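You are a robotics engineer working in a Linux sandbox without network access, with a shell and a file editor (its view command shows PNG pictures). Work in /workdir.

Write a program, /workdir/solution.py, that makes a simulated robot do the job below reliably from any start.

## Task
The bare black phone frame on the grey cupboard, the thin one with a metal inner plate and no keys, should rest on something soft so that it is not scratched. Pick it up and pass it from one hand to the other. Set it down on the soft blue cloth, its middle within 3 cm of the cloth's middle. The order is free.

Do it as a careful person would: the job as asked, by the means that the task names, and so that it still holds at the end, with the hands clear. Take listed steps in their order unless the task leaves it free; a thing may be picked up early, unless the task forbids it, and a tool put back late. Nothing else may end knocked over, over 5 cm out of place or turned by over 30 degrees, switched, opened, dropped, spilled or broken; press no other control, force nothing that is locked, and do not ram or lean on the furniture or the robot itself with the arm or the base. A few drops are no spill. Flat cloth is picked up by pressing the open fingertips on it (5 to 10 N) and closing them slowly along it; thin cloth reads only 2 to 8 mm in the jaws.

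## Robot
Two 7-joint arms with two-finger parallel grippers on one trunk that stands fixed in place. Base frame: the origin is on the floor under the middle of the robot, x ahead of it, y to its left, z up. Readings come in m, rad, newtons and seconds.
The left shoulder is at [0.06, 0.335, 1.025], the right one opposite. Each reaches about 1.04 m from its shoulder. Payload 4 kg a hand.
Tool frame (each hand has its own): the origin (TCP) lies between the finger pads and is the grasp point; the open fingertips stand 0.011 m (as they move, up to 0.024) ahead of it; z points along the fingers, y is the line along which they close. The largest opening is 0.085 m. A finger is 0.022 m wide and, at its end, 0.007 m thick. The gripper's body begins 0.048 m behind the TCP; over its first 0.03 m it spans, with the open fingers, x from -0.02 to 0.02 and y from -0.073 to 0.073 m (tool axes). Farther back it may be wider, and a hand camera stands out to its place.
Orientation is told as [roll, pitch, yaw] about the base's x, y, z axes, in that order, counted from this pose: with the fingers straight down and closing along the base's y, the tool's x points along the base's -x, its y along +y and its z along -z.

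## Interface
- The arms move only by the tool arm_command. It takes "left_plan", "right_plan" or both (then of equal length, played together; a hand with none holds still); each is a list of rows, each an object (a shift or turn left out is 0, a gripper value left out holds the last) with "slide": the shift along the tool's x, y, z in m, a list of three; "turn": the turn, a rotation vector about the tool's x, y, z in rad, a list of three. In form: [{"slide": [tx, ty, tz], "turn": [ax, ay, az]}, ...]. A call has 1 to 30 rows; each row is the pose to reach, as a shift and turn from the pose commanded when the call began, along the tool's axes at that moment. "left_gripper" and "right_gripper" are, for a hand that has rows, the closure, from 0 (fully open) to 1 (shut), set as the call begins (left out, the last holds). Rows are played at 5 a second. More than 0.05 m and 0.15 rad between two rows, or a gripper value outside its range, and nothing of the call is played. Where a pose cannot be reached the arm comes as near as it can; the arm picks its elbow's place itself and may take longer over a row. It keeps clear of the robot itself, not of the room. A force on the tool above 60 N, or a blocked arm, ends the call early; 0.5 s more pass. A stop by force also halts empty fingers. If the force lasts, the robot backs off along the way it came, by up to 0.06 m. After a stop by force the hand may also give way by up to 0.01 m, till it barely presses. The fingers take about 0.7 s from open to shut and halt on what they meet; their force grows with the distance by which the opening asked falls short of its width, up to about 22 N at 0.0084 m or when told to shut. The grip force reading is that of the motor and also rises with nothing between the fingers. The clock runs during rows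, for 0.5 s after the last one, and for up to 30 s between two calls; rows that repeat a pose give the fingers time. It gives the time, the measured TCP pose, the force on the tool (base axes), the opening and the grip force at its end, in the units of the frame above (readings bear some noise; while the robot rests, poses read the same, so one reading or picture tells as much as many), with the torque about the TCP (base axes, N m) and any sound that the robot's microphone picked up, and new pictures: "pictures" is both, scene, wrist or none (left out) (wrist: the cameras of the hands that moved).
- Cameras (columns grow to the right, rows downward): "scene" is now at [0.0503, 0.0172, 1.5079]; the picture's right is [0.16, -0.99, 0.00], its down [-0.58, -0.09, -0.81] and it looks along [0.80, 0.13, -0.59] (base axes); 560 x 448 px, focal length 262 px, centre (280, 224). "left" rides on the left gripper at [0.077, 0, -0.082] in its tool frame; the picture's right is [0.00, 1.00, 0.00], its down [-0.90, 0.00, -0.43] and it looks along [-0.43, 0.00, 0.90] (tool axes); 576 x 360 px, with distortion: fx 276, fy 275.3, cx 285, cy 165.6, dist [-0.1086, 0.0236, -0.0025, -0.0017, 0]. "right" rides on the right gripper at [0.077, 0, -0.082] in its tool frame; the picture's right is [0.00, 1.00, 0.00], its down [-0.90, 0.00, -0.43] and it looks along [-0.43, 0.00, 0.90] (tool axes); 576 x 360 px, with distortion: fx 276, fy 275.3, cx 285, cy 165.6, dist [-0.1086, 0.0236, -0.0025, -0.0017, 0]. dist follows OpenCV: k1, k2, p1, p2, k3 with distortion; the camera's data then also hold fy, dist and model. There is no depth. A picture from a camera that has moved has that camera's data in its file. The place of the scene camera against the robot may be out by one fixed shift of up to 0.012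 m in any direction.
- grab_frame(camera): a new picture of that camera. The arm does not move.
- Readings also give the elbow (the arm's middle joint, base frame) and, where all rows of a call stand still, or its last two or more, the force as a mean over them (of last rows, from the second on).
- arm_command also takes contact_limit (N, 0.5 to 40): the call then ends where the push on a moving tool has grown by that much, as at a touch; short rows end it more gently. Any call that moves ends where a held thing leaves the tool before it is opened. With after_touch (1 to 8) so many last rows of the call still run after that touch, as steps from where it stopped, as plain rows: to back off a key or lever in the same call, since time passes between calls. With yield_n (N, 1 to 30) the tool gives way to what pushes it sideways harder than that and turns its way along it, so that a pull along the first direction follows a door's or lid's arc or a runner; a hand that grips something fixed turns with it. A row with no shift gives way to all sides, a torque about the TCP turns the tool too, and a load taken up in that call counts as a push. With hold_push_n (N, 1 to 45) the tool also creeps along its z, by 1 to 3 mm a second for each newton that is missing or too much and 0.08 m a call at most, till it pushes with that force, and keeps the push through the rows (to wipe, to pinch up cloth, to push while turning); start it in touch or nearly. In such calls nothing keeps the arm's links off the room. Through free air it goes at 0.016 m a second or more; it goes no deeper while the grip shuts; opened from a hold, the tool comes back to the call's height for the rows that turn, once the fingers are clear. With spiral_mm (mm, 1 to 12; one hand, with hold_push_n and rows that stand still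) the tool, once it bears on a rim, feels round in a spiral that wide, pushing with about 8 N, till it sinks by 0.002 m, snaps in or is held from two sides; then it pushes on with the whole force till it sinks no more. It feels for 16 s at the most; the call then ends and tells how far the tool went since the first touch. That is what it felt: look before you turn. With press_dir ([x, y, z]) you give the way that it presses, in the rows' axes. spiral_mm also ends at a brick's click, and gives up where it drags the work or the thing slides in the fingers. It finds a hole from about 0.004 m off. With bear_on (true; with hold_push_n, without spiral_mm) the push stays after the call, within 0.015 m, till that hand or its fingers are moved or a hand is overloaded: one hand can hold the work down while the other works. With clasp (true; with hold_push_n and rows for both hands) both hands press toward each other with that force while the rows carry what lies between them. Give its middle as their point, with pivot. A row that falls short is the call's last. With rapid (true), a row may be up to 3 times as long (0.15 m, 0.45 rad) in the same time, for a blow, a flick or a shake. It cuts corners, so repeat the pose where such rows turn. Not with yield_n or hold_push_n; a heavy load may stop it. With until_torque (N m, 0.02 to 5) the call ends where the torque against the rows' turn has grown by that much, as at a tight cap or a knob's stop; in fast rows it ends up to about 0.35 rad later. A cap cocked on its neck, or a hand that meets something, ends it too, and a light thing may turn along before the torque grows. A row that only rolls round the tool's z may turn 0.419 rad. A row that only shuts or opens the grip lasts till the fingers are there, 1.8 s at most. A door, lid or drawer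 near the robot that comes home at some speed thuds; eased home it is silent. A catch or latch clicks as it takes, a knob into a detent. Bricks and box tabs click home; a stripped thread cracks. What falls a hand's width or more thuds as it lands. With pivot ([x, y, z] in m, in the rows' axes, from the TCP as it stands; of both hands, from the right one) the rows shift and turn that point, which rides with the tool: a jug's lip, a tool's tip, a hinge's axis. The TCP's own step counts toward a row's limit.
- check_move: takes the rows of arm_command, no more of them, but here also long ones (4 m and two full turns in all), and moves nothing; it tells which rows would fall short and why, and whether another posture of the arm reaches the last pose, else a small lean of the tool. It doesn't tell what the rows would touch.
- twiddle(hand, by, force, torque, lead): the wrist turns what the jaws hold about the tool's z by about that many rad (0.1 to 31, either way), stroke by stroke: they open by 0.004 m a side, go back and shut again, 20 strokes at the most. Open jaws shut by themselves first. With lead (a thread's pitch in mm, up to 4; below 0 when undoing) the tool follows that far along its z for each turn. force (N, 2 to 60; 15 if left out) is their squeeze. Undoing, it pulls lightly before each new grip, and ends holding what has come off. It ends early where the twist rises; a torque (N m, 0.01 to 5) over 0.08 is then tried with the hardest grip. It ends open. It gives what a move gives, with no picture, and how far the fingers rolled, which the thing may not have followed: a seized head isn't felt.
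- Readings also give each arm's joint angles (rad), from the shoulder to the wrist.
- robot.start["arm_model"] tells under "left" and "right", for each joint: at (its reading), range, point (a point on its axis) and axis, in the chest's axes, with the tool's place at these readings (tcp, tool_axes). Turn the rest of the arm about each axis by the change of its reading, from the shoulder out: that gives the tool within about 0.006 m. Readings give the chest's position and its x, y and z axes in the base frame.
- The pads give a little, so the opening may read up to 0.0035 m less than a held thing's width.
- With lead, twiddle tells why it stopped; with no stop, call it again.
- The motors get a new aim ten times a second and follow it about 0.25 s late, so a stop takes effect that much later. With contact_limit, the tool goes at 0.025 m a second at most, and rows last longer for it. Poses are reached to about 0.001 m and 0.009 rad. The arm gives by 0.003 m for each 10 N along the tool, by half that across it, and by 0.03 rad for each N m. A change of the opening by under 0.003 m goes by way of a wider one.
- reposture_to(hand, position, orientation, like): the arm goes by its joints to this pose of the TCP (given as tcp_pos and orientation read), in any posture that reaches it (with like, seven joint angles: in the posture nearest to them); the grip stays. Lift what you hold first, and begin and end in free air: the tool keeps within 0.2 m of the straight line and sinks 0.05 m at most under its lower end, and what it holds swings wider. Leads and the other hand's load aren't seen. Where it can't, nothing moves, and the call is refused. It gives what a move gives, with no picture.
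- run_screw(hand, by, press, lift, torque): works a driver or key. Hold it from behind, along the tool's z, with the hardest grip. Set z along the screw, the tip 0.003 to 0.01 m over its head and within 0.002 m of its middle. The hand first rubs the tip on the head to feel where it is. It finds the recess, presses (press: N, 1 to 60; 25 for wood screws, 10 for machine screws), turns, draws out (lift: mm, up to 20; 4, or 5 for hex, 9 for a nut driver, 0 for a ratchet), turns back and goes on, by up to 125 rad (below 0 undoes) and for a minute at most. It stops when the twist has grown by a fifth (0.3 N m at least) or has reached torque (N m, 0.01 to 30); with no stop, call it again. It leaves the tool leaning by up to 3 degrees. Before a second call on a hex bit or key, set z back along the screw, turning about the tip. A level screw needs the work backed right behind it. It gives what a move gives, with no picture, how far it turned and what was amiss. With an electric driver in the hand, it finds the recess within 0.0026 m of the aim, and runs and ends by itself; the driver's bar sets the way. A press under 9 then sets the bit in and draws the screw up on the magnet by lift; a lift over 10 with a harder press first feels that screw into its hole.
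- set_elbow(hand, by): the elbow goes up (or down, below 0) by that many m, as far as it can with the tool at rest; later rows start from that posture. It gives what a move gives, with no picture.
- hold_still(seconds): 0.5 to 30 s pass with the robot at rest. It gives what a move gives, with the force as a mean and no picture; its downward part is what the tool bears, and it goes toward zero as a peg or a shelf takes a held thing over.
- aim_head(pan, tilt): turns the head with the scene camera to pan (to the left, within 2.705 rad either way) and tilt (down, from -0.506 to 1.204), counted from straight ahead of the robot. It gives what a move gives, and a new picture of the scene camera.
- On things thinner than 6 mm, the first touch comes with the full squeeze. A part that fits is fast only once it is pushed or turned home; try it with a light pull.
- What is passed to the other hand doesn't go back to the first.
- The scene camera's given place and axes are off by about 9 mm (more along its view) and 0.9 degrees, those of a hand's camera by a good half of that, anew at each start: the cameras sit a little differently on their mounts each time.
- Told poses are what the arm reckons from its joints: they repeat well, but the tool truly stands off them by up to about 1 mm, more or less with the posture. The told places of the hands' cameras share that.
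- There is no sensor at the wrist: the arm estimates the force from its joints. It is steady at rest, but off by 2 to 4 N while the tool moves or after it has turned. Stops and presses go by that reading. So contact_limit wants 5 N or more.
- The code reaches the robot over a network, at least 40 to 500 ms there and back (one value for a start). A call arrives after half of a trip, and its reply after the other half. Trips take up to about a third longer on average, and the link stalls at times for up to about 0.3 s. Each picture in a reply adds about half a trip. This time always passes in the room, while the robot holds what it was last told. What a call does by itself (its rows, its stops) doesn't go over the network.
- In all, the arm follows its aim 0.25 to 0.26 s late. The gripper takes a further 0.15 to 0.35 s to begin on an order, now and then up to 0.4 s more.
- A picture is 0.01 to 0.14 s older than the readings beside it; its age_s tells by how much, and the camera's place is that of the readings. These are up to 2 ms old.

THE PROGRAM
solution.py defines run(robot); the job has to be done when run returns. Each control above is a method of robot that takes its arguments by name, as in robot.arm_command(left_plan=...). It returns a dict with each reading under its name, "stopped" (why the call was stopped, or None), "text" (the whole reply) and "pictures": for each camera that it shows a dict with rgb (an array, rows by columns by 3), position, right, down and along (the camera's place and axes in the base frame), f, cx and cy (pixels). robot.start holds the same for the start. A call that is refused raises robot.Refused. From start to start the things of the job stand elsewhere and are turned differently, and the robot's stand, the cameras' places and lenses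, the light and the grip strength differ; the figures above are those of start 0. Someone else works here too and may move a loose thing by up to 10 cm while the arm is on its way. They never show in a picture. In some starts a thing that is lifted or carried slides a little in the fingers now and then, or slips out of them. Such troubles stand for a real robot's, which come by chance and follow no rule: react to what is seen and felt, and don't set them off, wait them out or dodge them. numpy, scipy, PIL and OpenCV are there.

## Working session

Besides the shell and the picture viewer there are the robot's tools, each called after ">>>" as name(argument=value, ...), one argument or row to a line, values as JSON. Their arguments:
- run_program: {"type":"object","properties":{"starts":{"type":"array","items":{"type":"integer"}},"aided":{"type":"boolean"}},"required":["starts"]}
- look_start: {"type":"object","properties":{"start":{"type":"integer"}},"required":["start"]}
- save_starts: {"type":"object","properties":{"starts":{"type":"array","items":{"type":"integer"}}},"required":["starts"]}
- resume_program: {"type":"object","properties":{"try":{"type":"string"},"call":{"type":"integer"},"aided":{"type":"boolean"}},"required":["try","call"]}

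Start 0 reads:
clock: 0.0
left_tcp_pos: [0.4279, 0.1682, 1.0648]
left_orientation: [0.0, 0.0, -0.002]
left_force: [0.0, 0.0, 0.0]
left_ft_torque: [0.0, 0.0, 0.0]
left_gripper_width: 0.0851
left_gripper_force: 0.1
left_joint angles: [-0.024, 0.274, -0.578, 1.525, 0.15, 1.388, 2.58]
left_elbow: [0.17, 0.339, 1.4309]
right_tcp_pos: [0.4893, -0.2362, 1.0037]
right_orientation: [0.0, -0.001, -0.002]
right_force: [0.0, 0.0, 0.0]
right_ft_torque: [0.0, 0.0, 0.0]
right_gripper_width: 0.0851
right_gripper_force: 0.1
right_joint angles: [-0.436, 0.552, -1.045, 1.546, 0.487, 1.325, 2.478]
right_elbow: [0.2519, -0.429, 1.3859]
chest position: [-0.0, -0.0002, 1.0246]
chest axes: [[1.0, -0.0002, 0.0], [0.0002, 1.0, 0.0], [0.0, 0.0, 1.0]]
head pan, tilt: [0.161, 0.625]
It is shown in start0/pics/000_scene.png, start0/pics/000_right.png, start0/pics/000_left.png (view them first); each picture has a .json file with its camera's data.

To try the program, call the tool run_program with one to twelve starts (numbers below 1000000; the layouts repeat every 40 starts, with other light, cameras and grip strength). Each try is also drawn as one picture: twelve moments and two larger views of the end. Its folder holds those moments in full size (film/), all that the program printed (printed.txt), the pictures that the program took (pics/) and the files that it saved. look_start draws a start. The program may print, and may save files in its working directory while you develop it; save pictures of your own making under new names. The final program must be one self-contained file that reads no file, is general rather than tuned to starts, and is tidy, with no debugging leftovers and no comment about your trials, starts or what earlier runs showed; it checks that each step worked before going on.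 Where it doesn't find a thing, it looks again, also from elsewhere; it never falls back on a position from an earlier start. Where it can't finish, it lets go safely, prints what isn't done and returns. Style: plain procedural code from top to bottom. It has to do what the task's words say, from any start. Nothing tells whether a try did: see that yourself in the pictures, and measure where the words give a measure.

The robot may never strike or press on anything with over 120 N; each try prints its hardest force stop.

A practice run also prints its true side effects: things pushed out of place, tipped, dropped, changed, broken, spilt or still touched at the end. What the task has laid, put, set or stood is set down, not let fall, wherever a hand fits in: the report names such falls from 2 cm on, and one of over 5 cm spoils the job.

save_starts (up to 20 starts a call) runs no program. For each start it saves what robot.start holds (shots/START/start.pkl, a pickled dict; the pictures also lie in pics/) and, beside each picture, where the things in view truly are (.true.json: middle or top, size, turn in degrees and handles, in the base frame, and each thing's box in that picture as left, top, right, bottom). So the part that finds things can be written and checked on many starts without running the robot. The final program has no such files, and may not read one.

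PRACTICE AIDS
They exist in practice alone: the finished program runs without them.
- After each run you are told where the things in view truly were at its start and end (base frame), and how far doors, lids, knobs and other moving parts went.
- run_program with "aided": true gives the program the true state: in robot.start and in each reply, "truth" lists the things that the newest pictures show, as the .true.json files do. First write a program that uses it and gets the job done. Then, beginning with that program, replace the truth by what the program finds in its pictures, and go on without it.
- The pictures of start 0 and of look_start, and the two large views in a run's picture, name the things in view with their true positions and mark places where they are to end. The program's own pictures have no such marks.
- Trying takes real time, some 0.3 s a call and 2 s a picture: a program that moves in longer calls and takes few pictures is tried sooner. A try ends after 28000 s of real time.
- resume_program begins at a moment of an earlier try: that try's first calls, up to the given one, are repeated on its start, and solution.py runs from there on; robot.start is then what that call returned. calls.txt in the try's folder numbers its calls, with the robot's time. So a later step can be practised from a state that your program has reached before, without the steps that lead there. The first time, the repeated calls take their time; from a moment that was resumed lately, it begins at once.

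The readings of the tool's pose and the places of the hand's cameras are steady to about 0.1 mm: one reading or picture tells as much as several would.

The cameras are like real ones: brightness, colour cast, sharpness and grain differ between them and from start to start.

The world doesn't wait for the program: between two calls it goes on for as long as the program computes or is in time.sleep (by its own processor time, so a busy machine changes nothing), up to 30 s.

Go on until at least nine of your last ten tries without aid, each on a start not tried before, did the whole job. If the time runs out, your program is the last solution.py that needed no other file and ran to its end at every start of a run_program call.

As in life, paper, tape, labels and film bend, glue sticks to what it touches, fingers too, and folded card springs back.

```bash
cd /workdir && ls -laR . | head -50 && cat start0/pics/*.json; nproc; python3 -V
```

```text
.:
total 16
drwxr-xr-x  4 agent agent 4096 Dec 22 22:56 .
drwxr-xr-x 22 root  root  4096 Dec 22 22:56 ..
drwxr-xr-x  2 agent agent 4096 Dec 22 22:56 pics
drwxr-xr-x  3 agent agent 4096 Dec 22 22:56 start0

./pics:
total 8
drwxr-xr-x 2 agent agent 4096 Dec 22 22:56 .
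drwxr-xr-x 4 agent agent 4096 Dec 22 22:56 ..

./start0:
total 12
drwxr-xr-x 3 agent agent 4096 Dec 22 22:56 .
drwxr-xr-x 4 agent agent 4096 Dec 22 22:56 ..
drwxr-xr-x 2 agent agent 4096 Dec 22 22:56 pics

./start0/pics:
total 912
drwxr-xr-x 2 agent agent   4096 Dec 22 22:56 .
drwxr-xr-x 3 agent agent   4096 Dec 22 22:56 ..
-rw-r--r-- 1 agent agent    276 Jan  1  1970 000_left.json
-rw-r--r-- 1 agent agent 266693 Jan  1  1970 000_left.png
-rw-r--r-- 1 agent agent    276 Jan  1  1970 000_right.json
-rw-r--r-- 1 agent agent 274796 Jan  1  1970 000_right.png
-rw-r--r-- 1 agent agent    198 Jan  1  1970 000_scene.json
-rw-r--r-- 1 agent agent 361082 Jan  1  1970 000_scene.png
{"position": [0.351, 0.1679, 1.1452], "right": [0.0021, 1.0, -0.0007], "down": [0.9028, -0.0016, 0.4299], "along": [0.4299, -0.0016, -0.9028], "f": 276.0, "cx": 285.0, "cy": 165.6, "fy": 275.3, "dist": [-0.1086, 0.0236, -0.0025, -0.0017, 0], "model": "radial", "age_s": 0.104}{"position": [0.4123, -0.2364, 1.0849], "right": [0.0021, 1.0, -0.0009], "down": [0.902, -0.0016, 0.4317], "along": [0.4317, -0.0018, -0.902], "f": 276.0, "cx": 285.0, "cy": 165.6, "fy": 275.3, "dist": [-0.1086, 0.0236, -0.0025, -0.0017, 0], "model": "radial", "age_s": 0.123}{"position": [0.0503, 0.0172, 1.5079], "right": [0.1593, -0.9872, 0.0], "down": [-0.5778, -0.0932, -0.8108], "along": [0.8005, 0.1291, -0.5853], "f": 262.5, "cx": 280.0, "cy": 224.0, "age_s": 0.107}2
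Python 3.13.15
```

View /workdir/start0/pics/000_scene.png

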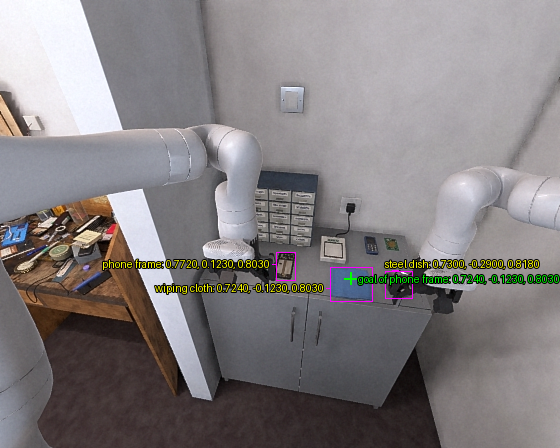

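View /workdir/start0/pics/000_right.png

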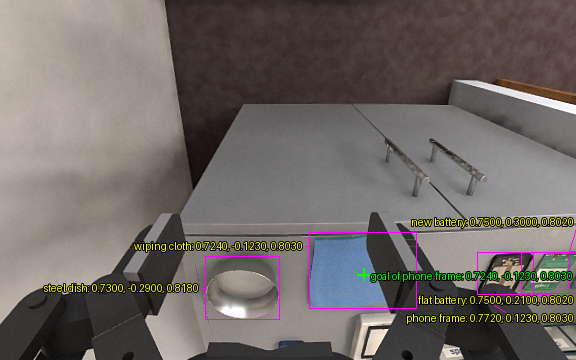

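View /workdir/start0/pics/000_left.png

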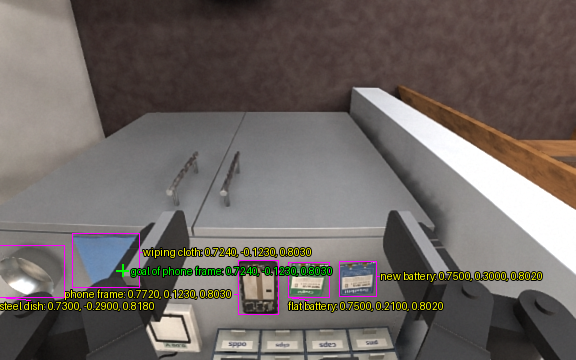

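>>> save_starts(
  starts=[0,1,2,3,4,5,6,7,8,9,10,11,12,13,14,15,16,17,18,19],
)

```text
shots/0: start.pkl, pics/000_scene.true.json, pics/000_right.true.json, pics/000_left.true.json
shots/1: start.pkl, pics/000_scene.true.json, pics/000_right.true.json, pics/000_left.true.json
shots/2: start.pkl, pics/000_scene.true.json, pics/000_right.true.json, pics/000_left.true.json
shots/3: start.pkl, pics/000_scene.true.json, pics/000_right.true.json, pics/000_left.true.json
shots/4: start.pkl, pics/000_scene.true.json, pics/000_right.true.json, pics/000_left.true.json
shots/5: start.pkl, pics/000_scene.true.json, pics/000_right.true.json, pics/000_left.true.json
shots/6: start.pkl, pics/000_scene.true.json, pics/000_right.true.json, pics/000_left.true.json
shots/7: start.pkl, pics/000_scene.true.json, pics/000_right.true.json, pics/000_left.true.json
shots/8: start.pkl, pics/000_scene.true.json, pics/000_right.true.json, pics/000_left.true.json
shots/9: start.pkl, pics/000_scene.true.json, pics/000_right.true.json, pics/000_left.true.json
shots/10: start.pkl, pics/000_scene.true.json, pics/000_right.true.json, pics/000_left.true.json
shots/11: start.pkl, pics/000_scene.true.json, pics/000_right.true.json, pics/000_left.true.json
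shots/12: start.pkl, pics/000_scene.true.json, pics/000_right.true.json, pics/000_left.true.json
shots/13: start.pkl, pics/000_scene.true.json, pics/000_right.true.json, pics/000_left.true.json
shots/14: start.pkl, pics/000_scene.true.json, pics/000_right.true.json, pics/000_left.true.json
shots/15: start.pkl, pics/000_scene.true.json, pics/000_right.true.json, pics/000_left.true.json
shots/16: start.pkl, pics/000_scene.true.json, pics/000_right.true.json, pics/000_left.true.json
shots/17: start.pkl, pics/000_scene.true.json, pics/000_right.true.json, pics/000_left.true.json
shots/18: start.pkl, pics/000_scene.true.json, pics/000_right.true.json, pics/000_left.true.json
shots/19: start.pkl, pics/000_scene.true.json, pics/000_right.true.json, pics/000_left.true.json
```

>>> look_start(
  start=1,
)

```text
clock: 0.0
left_tcp_pos: [0.4898, 0.2352, 1.0234]
left_orientation: [0.0, 0.0, 0.0]
left_force: [0.0, 0.0, 0.0]
left_ft_torque: [0.0, 0.0, 0.0]
left_gripper_width: 0.0851
left_gripper_force: 0.0
left_joint angles: [-0.248, 0.417, -0.686, 1.506, 0.269, 1.314, 2.677]
left_elbow: [0.2201, 0.3772, 1.411]
right_tcp_pos: [0.4386, -0.1372, 1.0467]
right_orientation: [0.0, 0.0, 0.0]
right_force: [0.0, 0.0, 0.0]
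right_ft_torque: [0.0, 0.0, 0.0]
right_gripper_width: 0.0851
right_gripper_force: 0.0
right_joint angles: [0.01, 0.356, -0.653, 1.499, 0.218, 1.361, 2.464]
right_elbow: [0.2031, -0.3352, 1.4199]
chest position: [-0.0001, 0.0001, 1.0246]
chest axes: [[1.0, -0.0002, 0.0], [0.0002, 1.0, 0.0], [0.0, 0.0, 1.0]]
head pan, tilt: [0.052, 0.552]
pictures: runs/002_start1/pics/000_scene.png, runs/002_start1/pics/000_right.png, runs/002_start1/pics/000_left.png
```

>>> save_starts(
  starts=[20,21,22,23,24,25,26,27,28,29,30,31,32,33,34,35,36,37,38,39],
)

```text
shots/20: start.pkl, pics/000_scene.true.json, pics/000_right.true.json, pics/000_left.true.json
shots/21: start.pkl, pics/000_scene.true.json, pics/000_right.true.json, pics/000_left.true.json
shots/22: start.pkl, pics/000_scene.true.json, pics/000_right.true.json, pics/000_left.true.json
shots/23: start.pkl, pics/000_scene.true.json, pics/000_right.true.json, pics/000_left.true.json
shots/24: start.pkl, pics/000_scene.true.json, pics/000_right.true.json, pics/000_left.true.json
shots/25: start.pkl, pics/000_scene.true.json, pics/000_right.true.json, pics/000_left.true.json
shots/26: start.pkl, pics/000_scene.true.json, pics/000_right.true.json, pics/000_left.true.json
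shots/27: start.pkl, pics/000_scene.true.json, pics/000_right.true.json, pics/000_left.true.json
shots/28: start.pkl, pics/000_scene.true.json, pics/000_right.true.json, pics/000_left.true.json
shots/29: start.pkl, pics/000_scene.true.json, pics/000_right.true.json, pics/000_left.true.json
shots/30: start.pkl, pics/000_scene.true.json, pics/000_right.true.json, pics/000_left.true.json
shots/31: start.pkl, pics/000_scene.true.json, pics/000_right.true.json, pics/000_left.true.json
shots/32: start.pkl, pics/000_scene.true.json, pics/000_right.true.json, pics/000_left.true.json
shots/33: start.pkl, pics/000_scene.true.json, pics/000_right.true.json, pics/000_left.true.json
shots/34: start.pkl, pics/000_scene.true.json, pics/000_right.true.json, pics/000_left.true.json
shots/35: start.pkl, pics/000_scene.true.json, pics/000_right.true.json, pics/000_left.true.json
shots/36: start.pkl, pics/000_scene.true.json, pics/000_right.true.json, pics/000_left.true.json
shots/37: start.pkl, pics/000_scene.true.json, pics/000_right.true.json, pics/000_left.true.json
shots/38: start.pkl, pics/000_scene.true.json, pics/000_right.true.json, pics/000_left.true.json
shots/39: start.pkl, pics/000_scene.true.json, pics/000_right.true.json, pics/000_left.true.json
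```

```bash
cd /workdir && ls shots/0 shots/0/pics && cat shots/0/pics/000_scene.true.json && python3 -c "
import pickle
d=pickle.load(open('shots/0/start.pkl','rb'))
for k,v in d.items():
    if k=='pictures':
        for c,p in v.items(): print(c,{kk:(vv if kk!='rgb' else vv.shape) for kk,vv in p.items()})
    else: print(k,':',v)
"; pip list 2>/dev/null
```

```text
shots/0:
pics
start.pkl

shots/0/pics:
000_left.json
000_left.png
000_left.true.json
000_right.json
000_right.png
000_right.true.json
000_scene.json
000_scene.png
000_scene.true.json
{"time_s": 0.0, "things": [{"name": "phone frame", "centre": [0.772, 0.123, 0.803], "size": [0.068, 0.14, 0.006], "yaw": -90.0, "tilt": 0, "foot_top_z": [0.8, 0.806], "box": [276, 252, 295, 280]}, {"name": "wiping cloth", "centre": [0.724, -0.123, 0.803], "corners": [[0.793, -0.19, 0.803], [0.787, -0.052, 0.803], [0.65, -0.054, 0.805], [0.656, -0.191, 0.803]], "top_z": 0.806, "own_corners": [[0.65, -0.054, 0.805], [0.656, -0.191, 0.803], [0.793, -0.19, 0.803], [0.787, -0.052, 0.803]], "lies_open": 1.0, "box": [330, 267, 372, 301]}, {"name": "steel dish", "centre": [0.73, -0.29, 0.818], "size": [0.1, 0.1, 0.035], "yaw": -90.0, "tilt": 0, "foot_top_z": [0.8, 0.835], "box": [385, 271, 412, 298]}, {"name": "flat battery", "centre": [0.75, 0.21, 0.802], "size": [0.064, 0.081, 0.004], "yaw": -94.0, "tilt": 0, "foot_top_z": [0.8, 0.804]}, {"name": "new battery", "centre": [0.75, 0.3, 0.802], "size": [0.064, 0.081, 0.004], "yaw": -84.0, "tilt": 0, "foot_top_z": [0.8, 0.804]}]}stopped : None
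text : clock: 0.0
left_tcp_pos: [0.4279, 0.1682, 1.0648]
left_orientation: [0.0, 0.0, -0.002]
left_force: [0.0, 0.0, 0.0]
left_ft_torque: [0.0, 0.0, 0.0]
left_gripper_width: 0.0851
left_gripper_force: 0.1
left_joint angles: [-0.024, 0.274, -0.578, 1.525, 0.15, 1.388, 2.58]
left_elbow: [0.17, 0.339, 1.4309]
right_tcp_pos: [0.4893, -0.2362, 1.0037]
right_orientation: [0.0, -0.001, -0.002]
right_force: [0.0, 0.0, 0.0]
right_ft_torque: [0.0, 0.0, 0.0]
right_gripper_width: 0.0851
right_gripper_force: 0.1
right_joint angles: [-0.436, 0.552, -1.045, 1.546, 0.487, 1.325, 2.478]
right_elbow: [0.2519, -0.429, 1.3859]
chest position: [-0.0, -0.0002, 1.0246]
chest axes: [[1.0, -0.0002, 0.0], [0.0002, 1.0, 0.0], [0.0, 0.0, 1.0]]
head pan, tilt: [0.161, 0.625]
clock : 0.0
left_tcp_pos : [0.4279, 0.1682, 1.0648]
left_orientation : [0.0, 0.0, -0.002]
left_force : [0.0, 0.0, 0.0]
left_ft_torque : [0.0, 0.0, 0.0]
left_gripper_width : 0.0851
left_gripper_force : 0.1
left_joint angles : [-0.024, 0.274, -0.578, 1.525, 0.15, 1.388, 2.58]
left_elbow : [0.17, 0.339, 1.4309]
right_tcp_pos : [0.4893, -0.2362, 1.0037]
right_orientation : [0.0, -0.001, -0.002]
right_force : [0.0, 0.0, 0.0]
right_ft_torque : [0.0, 0.0, 0.0]
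right_gripper_width : 0.0851
right_gripper_force : 0.1
right_joint angles : [-0.436, 0.552, -1.045, 1.546, 0.487, 1.325, 2.478]
right_elbow : [0.2519, -0.429, 1.3859]
chest position : [-0.0, -0.0002, 1.0246]
chest axes : [[1.0, -0.0002, 0.0], [0.0002, 1.0, 0.0], [0.0, 0.0, 1.0]]
head pan, tilt : [0.161, 0.625]
scene {'position': array([0.0503, 0.0172, 1.5079]), 'right': array([ 0.1593, -0.9872,  0.    ]), 'down': array([-0.5778, -0.0932, -0.8108]), 'along': array([ 0.8005,  0.1291, -0.5853]), 'f': 262.5, 'cx': 280.0, 'cy': 224.0, 'age_s': 0.107, 'rgb': (448, 560, 3)}
right {'position': array([ 0.4123, -0.2364,  1.0849]), 'right': array([ 2.1e-03,  1.0e+00, -9.0e-04]), 'down': array([ 0.902 , -0.0016,  0.4317]), 'along': array([ 0.4317, -0.0018, -0.902 ]), 'f': 276.0, 'cx': 285.0, 'cy': 165.6, 'fy': 275.3, 'dist': array([-0.1086,  0.0236, -0.0025, -0.0017,  0.    ]), 'model': 'radial', 'age_s': 0.123, 'rgb': (360, 576, 3)}
left {'position': array([0.351 , 0.1679, 1.1452]), 'right': array([ 2.1e-03,  1.0e+00, -7.0e-04]), 'down': array([ 0.9028, -0.0016,  0.4299]), 'along': array([ 0.4299, -0.0016, -0.9028]), 'f': 276.0, 'cx': 285.0, 'cy': 165.6, 'fy': 275.3, 'dist': array([-0.1086,  0.0236, -0.0025, -0.0017,  0.    ]), 'model': 'radial', 'age_s': 0.104, 'rgb': (360, 576, 3)}
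arm_model : {'left': {'at': [-0.02426, 0.27384, -0.57718, 1.52594, 0.15045, 1.38719, 2.57942], 'range': [[-3.05433, 3.05433], [-2.19911, 2.19911], [-3.05433, 3.05433], [0.03491, 2.53073], [-3.05433, 3.05433], [-2.04204, 2.04204], [-3.05433, 3.05433]], 'point': [[0.06, 0.33, -0.1284], [0.0599, 0.3354, 0.0], [0.1166, 0.3431, 0.2025], [0.1703, 0.3391, 0.406], [0.3403, 0.2242, 0.3688], [0.4282, 0.1685, 0.3493], [0.428, 0.1684, 0.1819]], 'axis': [[0.0, 0.0, -1.0], [-0.0243, 0.9997, 0.0], [0.2704, 0.0066, 0.9627], [0.5048, 0.8505, -0.1476], [0.8311, -0.5251, -0.1833], [0.5341, 0.8454, -0.0002], [-0.0008, 0.0003, -1.0]], 'slides': [False, False, False, False, False, False, False], 'tcp': [0.4279, 0.1684, 0.0398], 'tool_axes': [[-1.0, 0.0012, 0.0008], [0.0012, 1.0, 0.0003], [-0.0008, 0.0003, -1.0]]}, 'right': {'at': [-0.43668, 0.55117, -1.04458, 1.54619, 0.48642, 1.32505, 2.47767], 'range': [[-3.05433, 3.05433], [-2.19911, 2.19911], [-3.05433, 3.05433], [0.03491, 2.53073], [-3.05433, 3.05433], [-2.04204, 2.04204], [-3.05433, 3.05433]], 'point': [[0.06, -0.33, -0.1284], [0.0577, -0.3349, 0.0], [0.1549, -0.3873, 0.1792], [0.2518, -0.429, 0.3613], [0.4083, -0.2997, 0.3138], [0.4893, -0.2363, 0.2881], [0.4894, -0.2361, 0.1207]], 'axis': [[0.0, 0.0, 1.0], [0.423, 0.9061, 0.0], [-0.4746, 0.2215, -0.8519], [-0.455, 0.7667, 0.4529], [-0.7649, -0.597, 0.242], [-0.6154, 0.7882, -0.0007], [-0.0014, -0.0002, 1.0]], 'slides': [False, False, False, False, False, False, False], 'tcp': [0.4896, -0.2361, -0.0214], 'tool_axes': [[-1.0, 0.001, -0.0014], [0.001, 1.0, 0.0002], [0.0014, 0.0002, -1.0]]}}
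```

```bash
cd /workdir && python3 -c "
import pickle,json
for s in range(40):
    d=pickle.load(open(f'shots/{s}/start.pkl','rb'))
    T={}
    for c in ['scene','left','right']:
        for t in json.load(open(f'shots/{s}/pics/000_{c}.true.json'))['things']:
            T.setdefault(t['name'],t)
    p=T.get('phone frame'); c=T.get('wiping cloth')
    print(s,'P',p and (p['centre'],p['size'],p['yaw']),'C',c and c['centre'], 'head',d['head pan, tilt'], d['left_tcp_pos'],d['right_tcp_pos'], [n for n in T if n not in('phone frame','wiping cloth')])
"
python3 -c "
from PIL import Image
for k in range(4):
    W=Image.new('RGB',(560*4,448*3))
    for i in range(10):
        s=k*10+i
        W.paste(Image.open(f'/workdir/shots/{s}/pics/000_scene.png'),((i%4)*560,(i//4)*448))
    W.save(f'/workdir/pics/sheet{k}.png')
"; python3 -c "import cv2,scipy,numpy;print(cv2.__version__,scipy.__version__,numpy.__version__)"; python3 -c "import sklearn" ; python3 -c "import torch"; python3 -c "import matplotlib"; free -g; which gcc g++
```

```text
0 P ([0.772, 0.123, 0.803], [0.068, 0.14, 0.006], -90.0) C [0.724, -0.123, 0.803] head [0.161, 0.625] [0.4279, 0.1682, 1.0648] [0.4893, -0.2362, 1.0037] ['steel dish', 'flat battery', 'new battery']
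1 P ([0.83, 0.182, 0.803], [0.068, 0.14, 0.006], -90.0) C [0.774, -0.123, 0.803] head [0.052, 0.552] [0.4898, 0.2352, 1.0234] [0.4386, -0.1372, 1.0467] ['flat battery', 'new battery', 'steel dish']
2 P ([0.81, 0.157, 0.803], [0.068, 0.14, 0.006], -90.0) C [0.724, -0.123, 0.803] head [0.065, 0.553] [0.4891, 0.2366, 1.0389] [0.5169, -0.1668, 0.9989] ['steel dish', 'flat battery', 'new battery', 'battery charger']
3 P ([0.742, 0.104, 0.803], [0.068, 0.14, 0.006], -90.0) C [0.724, -0.072, 0.803] head [-0.134, 0.602] [0.4222, 0.1819, 1.0923] [0.5274, -0.271, 0.9874] ['steel dish']
4 P ([0.718, -0.027, 0.803], [0.068, 0.14, 0.006], -90.0) C [0.724, -0.172, 0.803] head [-0.056, 0.789] [0.4529, 0.0803, 1.0793] [0.5125, -0.3616, 1.0104] ['steel dish']
5 P ([0.792, 0.066, 0.803], [0.068, 0.14, 0.006], -90.0) C [0.724, -0.172, 0.803] head [-0.244, 0.983] [0.4449, 0.1168, 1.0431] [0.4143, -0.2, 1.0879] ['steel dish']
6 P ([0.837, 0.153, 0.803], [0.068, 0.14, 0.006], -90.0) C [0.774, -0.073, 0.803] head [-0.03, 0.815] [0.4788, 0.2572, 1.048] [0.5145, -0.1742, 1.0314] ['steel dish']
7 P ([0.727, 0.244, 0.803], [0.068, 0.14, 0.006], -90.0) C [0.724, -0.073, 0.803] head [-0.14, 0.778] [0.2805, 0.5974, 1.0891] [0.4466, -0.1091, 1.073] ['steel dish']
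8 P ([0.784, 0.058, 0.803], [0.068, 0.14, 0.006], -90.0) C [0.724, -0.122, 0.803] head [-0.105, 0.819] [0.4918, 0.2315, 0.9932] [0.5525, -0.296, 0.9883] ['steel dish', 'flat battery', 'new battery', 'blue keypad phone', 'battery charger']
9 P ([0.745, 0.065, 0.803], [0.068, 0.14, 0.006], -90.0) C [0.674, -0.173, 0.803] head [-0.185, 0.885] [0.4993, 0.214, 1.0218] [0.4799, -0.2549, 1.0341] ['flat battery', 'new battery', 'steel dish', 'sim trays drawer', 'ports drawer', 'screws drawer', 'cameras drawer', 'speakers drawer', 'mics drawer', 'flex strips drawer', 'keys drawer', 'antennas drawer', 'fuses drawer', 'battery charger']
10 P ([0.769, 0.066, 0.803], [0.068, 0.14, 0.006], -90.0) C [0.724, -0.123, 0.803] head [-0.086, 0.881] [0.4369, 0.144, 1.0741] [0.4105, -0.207, 1.0838] ['steel dish']
11 P ([0.731, 0.031, 0.803], [0.068, 0.14, 0.006], -90.0) C [0.724, -0.173, 0.803] head [-0.33, 0.904] [0.5069, 0.1944, 0.9886] [0.4188, -0.1906, 1.0816] ['flat battery', 'new battery', 'steel dish']
12 P ([0.827, 0.054, 0.803], [0.068, 0.14, 0.006], -90.0) C [0.724, -0.173, 0.803] head [-0.37, 0.675] [0.441, 0.1304, 1.0796] [0.4951, -0.2248, 1.0222] ['steel dish', 'flat battery', 'new battery']
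13 P ([0.769, 0.038, 0.803], [0.068, 0.14, 0.006], -90.0) C [0.774, -0.173, 0.803] head [-0.108, 0.728] [0.4443, 0.1175, 1.0512] [0.4784, -0.2562, 1.0446] ['steel dish']
14 P ([0.796, 0.089, 0.803], [0.068, 0.14, 0.006], -90.0) C [0.724, -0.123, 0.803] head [-0.152, 0.651] [0.5126, 0.1806, 0.9922] [0.5048, -0.2008, 1.036] ['flat battery', 'steel dish', 'new battery']
15 P ([0.746, 0.138, 0.803], [0.068, 0.14, 0.006], -90.0) C [0.674, -0.123, 0.803] head [-0.14, 0.948] [0.4867, 0.242, 1.0032] [0.4989, -0.2166, 0.995] ['steel dish', 'flat battery', 'new battery', 'battery charger', 'sim trays drawer', 'ports drawer', 'speakers drawer', 'mics drawer', 'flex strips drawer', 'blue keypad phone', 'screws drawer', 'cameras drawer', 'antennas drawer']
16 P ([0.672, -0.024, 0.803], [0.068, 0.14, 0.006], -90.0) C [0.674, -0.173, 0.803] head [0.017, 0.667] [0.5208, 0.1545, 1.0033] [0.4399, -0.319, 1.0822] ['flat battery', 'new battery', 'steel dish', 'speakers drawer', 'flex strips drawer', 'sim trays drawer', 'ports drawer', 'antennas drawer', 'mics drawer', 'buzzers drawer', 'shields drawer', 'lenses drawer', 'fuses drawer', 'sockets drawer']
17 P ([0.724, -0.032, 0.803], [0.068, 0.14, 0.006], -90.0) C [0.724, -0.173, 0.803] head [-0.126, 0.887] [0.514, 0.1759, 0.9878] [0.4908, -0.2333, 1.0056] ['steel dish', 'flat battery', 'new battery']
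18 P ([0.798, 0.189, 0.803], [0.068, 0.14, 0.006], -90.0) C [0.774, -0.073, 0.803] head [-0.112, 0.693] [0.4619, 0.286, 1.0308] [0.4388, -0.1377, 1.0664] ['steel dish']
19 P ([0.682, 0.037, 0.803], [0.068, 0.14, 0.006], -90.0) C [0.674, -0.123, 0.803] head [-0.068, 0.918] [0.4422, 0.1244, 1.0769] [0.4832, -0.2499, 1.0742] ['steel dish']
20 P ([0.74, 0.231, 0.803], [0.068, 0.14, 0.006], -90.0) C [0.674, -0.072, 0.803] head [0.3, 0.73] [0.4673, 0.2773, 1.0406] [0.4334, -0.1528, 1.0632] ['steel dish', 'flat battery', 'new battery']
21 P ([0.777, 0.134, 0.803], [0.068, 0.14, 0.006], -90.0) C [0.774, -0.122, 0.803] head [-0.082, 0.654] [0.4274, 0.1708, 1.0616] [0.508, -0.1928, 1.0211] ['steel dish']
22 P ([0.719, 0.122, 0.803], [0.068, 0.14, 0.006], -90.0) C [0.724, -0.123, 0.803] head [0.257, 0.7] [0.4232, 0.1791, 1.0726] [0.5022, -0.2079, 1.052] ['steel dish']
23 P ([0.836, 0.135, 0.803], [0.068, 0.14, 0.006], -90.0) C [0.774, -0.073, 0.803] head [-0.131, 0.803] [0.5071, 0.1959, 1.0482] [0.5132, -0.1791, 1.035] ['steel dish']
24 P ([0.827, 0.193, 0.803], [0.068, 0.14, 0.006], -90.0) C [0.724, -0.072, 0.803] head [-0.016, 0.829] [0.4918, 0.2317, 1.0342] [0.441, -0.1292, 1.091] ['flat battery', 'steel dish', 'new battery']
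25 P ([0.845, -0.011, 0.803], [0.068, 0.14, 0.006], -90.0) C [0.774, -0.173, 0.803] head [-0.304, 0.67] [0.512, 0.1815, 1.0443] [0.4898, -0.2355, 1.0423] ['flat battery', 'new battery', 'steel dish']
26 P ([0.778, 0.085, 0.803], [0.068, 0.14, 0.006], -90.0) C [0.774, -0.072, 0.803] head [0.019, 0.841] [0.427, 0.1706, 1.0616] [0.5073, -0.1944, 1.0109] ['steel dish']
27 P ([0.713, 0.228, 0.803], [0.068, 0.14, 0.006], -90.0) C [0.674, -0.073, 0.803] head [0.302, 0.778] [0.4774, 0.2595, 1.0776] [0.5123, -0.1821, 1.0119] ['steel dish', 'flat battery', 'new battery', 'battery charger', 'blue keypad phone', 'speakers drawer', 'sim trays drawer']
28 P ([0.77, 0.118, 0.803], [0.068, 0.14, 0.006], -90.0) C [0.774, -0.073, 0.803] head [0.03, 0.723] [0.4806, 0.254, 1.0267] [0.4974, -0.2188, 0.9847] ['steel dish', 'flat battery', 'new battery']
29 P ([0.717, 0.189, 0.803], [0.068, 0.14, 0.006], -90.0) C [0.674, -0.073, 0.803] head [0.169, 0.719] [0.5234, 0.2529, 1.007] [0.5002, -0.2121, 1.0476] ['flat battery', 'new battery', 'steel dish', 'speakers drawer', 'flex strips drawer', 'sim trays drawer', 'ports drawer', 'antennas drawer', 'mics drawer', 'buzzers drawer', 'shields drawer', 'lenses drawer', 'fuses drawer', 'sockets drawer']
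30 P ([0.875, -0.012, 0.803], [0.068, 0.14, 0.006], -90.0) C [0.774, -0.173, 0.803] head [-0.152, 0.897] [0.533, 0.1045, 1.007] [0.4786, -0.2565, 1.0606] ['flat battery', 'new battery', 'steel dish']
31 P ([0.671, 0.136, 0.803], [0.068, 0.14, 0.006], -90.0) C [0.674, -0.173, 0.803] head [0.12, 0.969] [0.4931, 0.2286, 0.9837] [0.4971, -0.2209, 1.0551] ['flat battery', 'new battery', 'steel dish', 'ports drawer', 'sim trays drawer', 'cameras drawer', 'mics drawer', 'screws drawer', 'keys drawer', 'battery charger', 'flex strips drawer', 'fuses drawer', 'speakers drawer', 'antennas drawer']
32 P ([0.83, 0.178, 0.803], [0.068, 0.14, 0.006], -90.0) C [0.774, -0.123, 0.803] head [0.197, 0.599] [0.4249, 0.1762, 1.0702] [0.4962, -0.2209, 1.0082] ['steel dish']
33 P ([0.766, 0.029, 0.803], [0.068, 0.14, 0.006], -90.0) C [0.724, -0.173, 0.803] head [-0.166, 0.974] [0.5176, 0.166, 0.9946] [0.4781, -0.2586, 1.0609] ['flat battery', 'new battery', 'steel dish']
34 P ([0.738, 0.183, 0.803], [0.068, 0.14, 0.006], -90.0) C [0.724, -0.123, 0.803] head [-0.073, 0.913] [0.4726, 0.2683, 1.0054] [0.5209, -0.1568, 0.9899] ['steel dish', 'flat battery', 'new battery', 'battery charger']
35 P ([0.778, 0.082, 0.803], [0.068, 0.14, 0.006], -90.0) C [0.724, -0.123, 0.803] head [-0.332, 0.913] [0.5096, 0.1885, 0.9977] [0.5018, -0.2074, 1.0145] ['flat battery', 'steel dish', 'new battery']
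36 P ([0.773, 0.05, 0.803], [0.068, 0.14, 0.006], -90.0) C [0.674, -0.123, 0.803] head [-0.243, 0.693] [0.5114, 0.1837, 1.0256] [0.492, -0.2311, 1.0228] ['steel dish', 'flat battery', 'new battery', 'speakers drawer', 'flex strips drawer', 'sim trays drawer', 'ports drawer', 'antennas drawer', 'buzzers drawer', 'shields drawer', 'mics drawer', 'sockets drawer', 'lenses drawer', 'fuses drawer']
37 P ([0.72, 0.15, 0.803], [0.068, 0.14, 0.006], -90.0) C [0.724, -0.072, 0.803] head [0.222, 0.63] [0.4656, 0.2798, 1.0832] [0.4418, -0.1305, 1.0823] ['flat battery', 'new battery', 'steel dish']
38 P ([0.807, 0.224, 0.803], [0.068, 0.14, 0.006], -90.0) C [0.724, -0.073, 0.803] head [-0.162, 0.876] [0.5193, 0.2747, 1.0336] [0.5207, -0.1552, 1.0323] ['steel dish', 'flat battery', 'new battery']
39 P ([0.736, -0.014, 0.803], [0.068, 0.14, 0.006], -90.0) C [0.724, -0.173, 0.803] head [0.003, 0.909] [0.5111, 0.1844, 1.017] [0.5047, -0.3575, 1.0524] ['steel dish', 'flat battery', 'new battery']
4.12.0 1.16.1 2.3.5
               total        used        free      shared  buff/cache   available
Mem:               3           0           3           0           0           3
Swap:              0           0           0Traceback (most recent call last):
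  File "<string>", line 1, in <module>
    import sklearn
ModuleNotFoundError: No module named 'sklearn'
Traceback (most recent call last):
  File "<string>", line 1, in <module>
    import torch
ModuleNotFoundError: No module named 'torch'
Traceback (most recent call last):
  File "<string>", line 1, in <module>
    import matplotlib
ModuleNotFoundError: No module named 'matplotlib'
which: no gcc in (/usr/local/sbin:/usr/local/bin:/usr/sbin:/usr/bin:/sbin:/bin)
which: no g++ in (/usr/local/sbin:/usr/local/bin:/usr/sbin:/usr/bin:/sbin:/bin)
```

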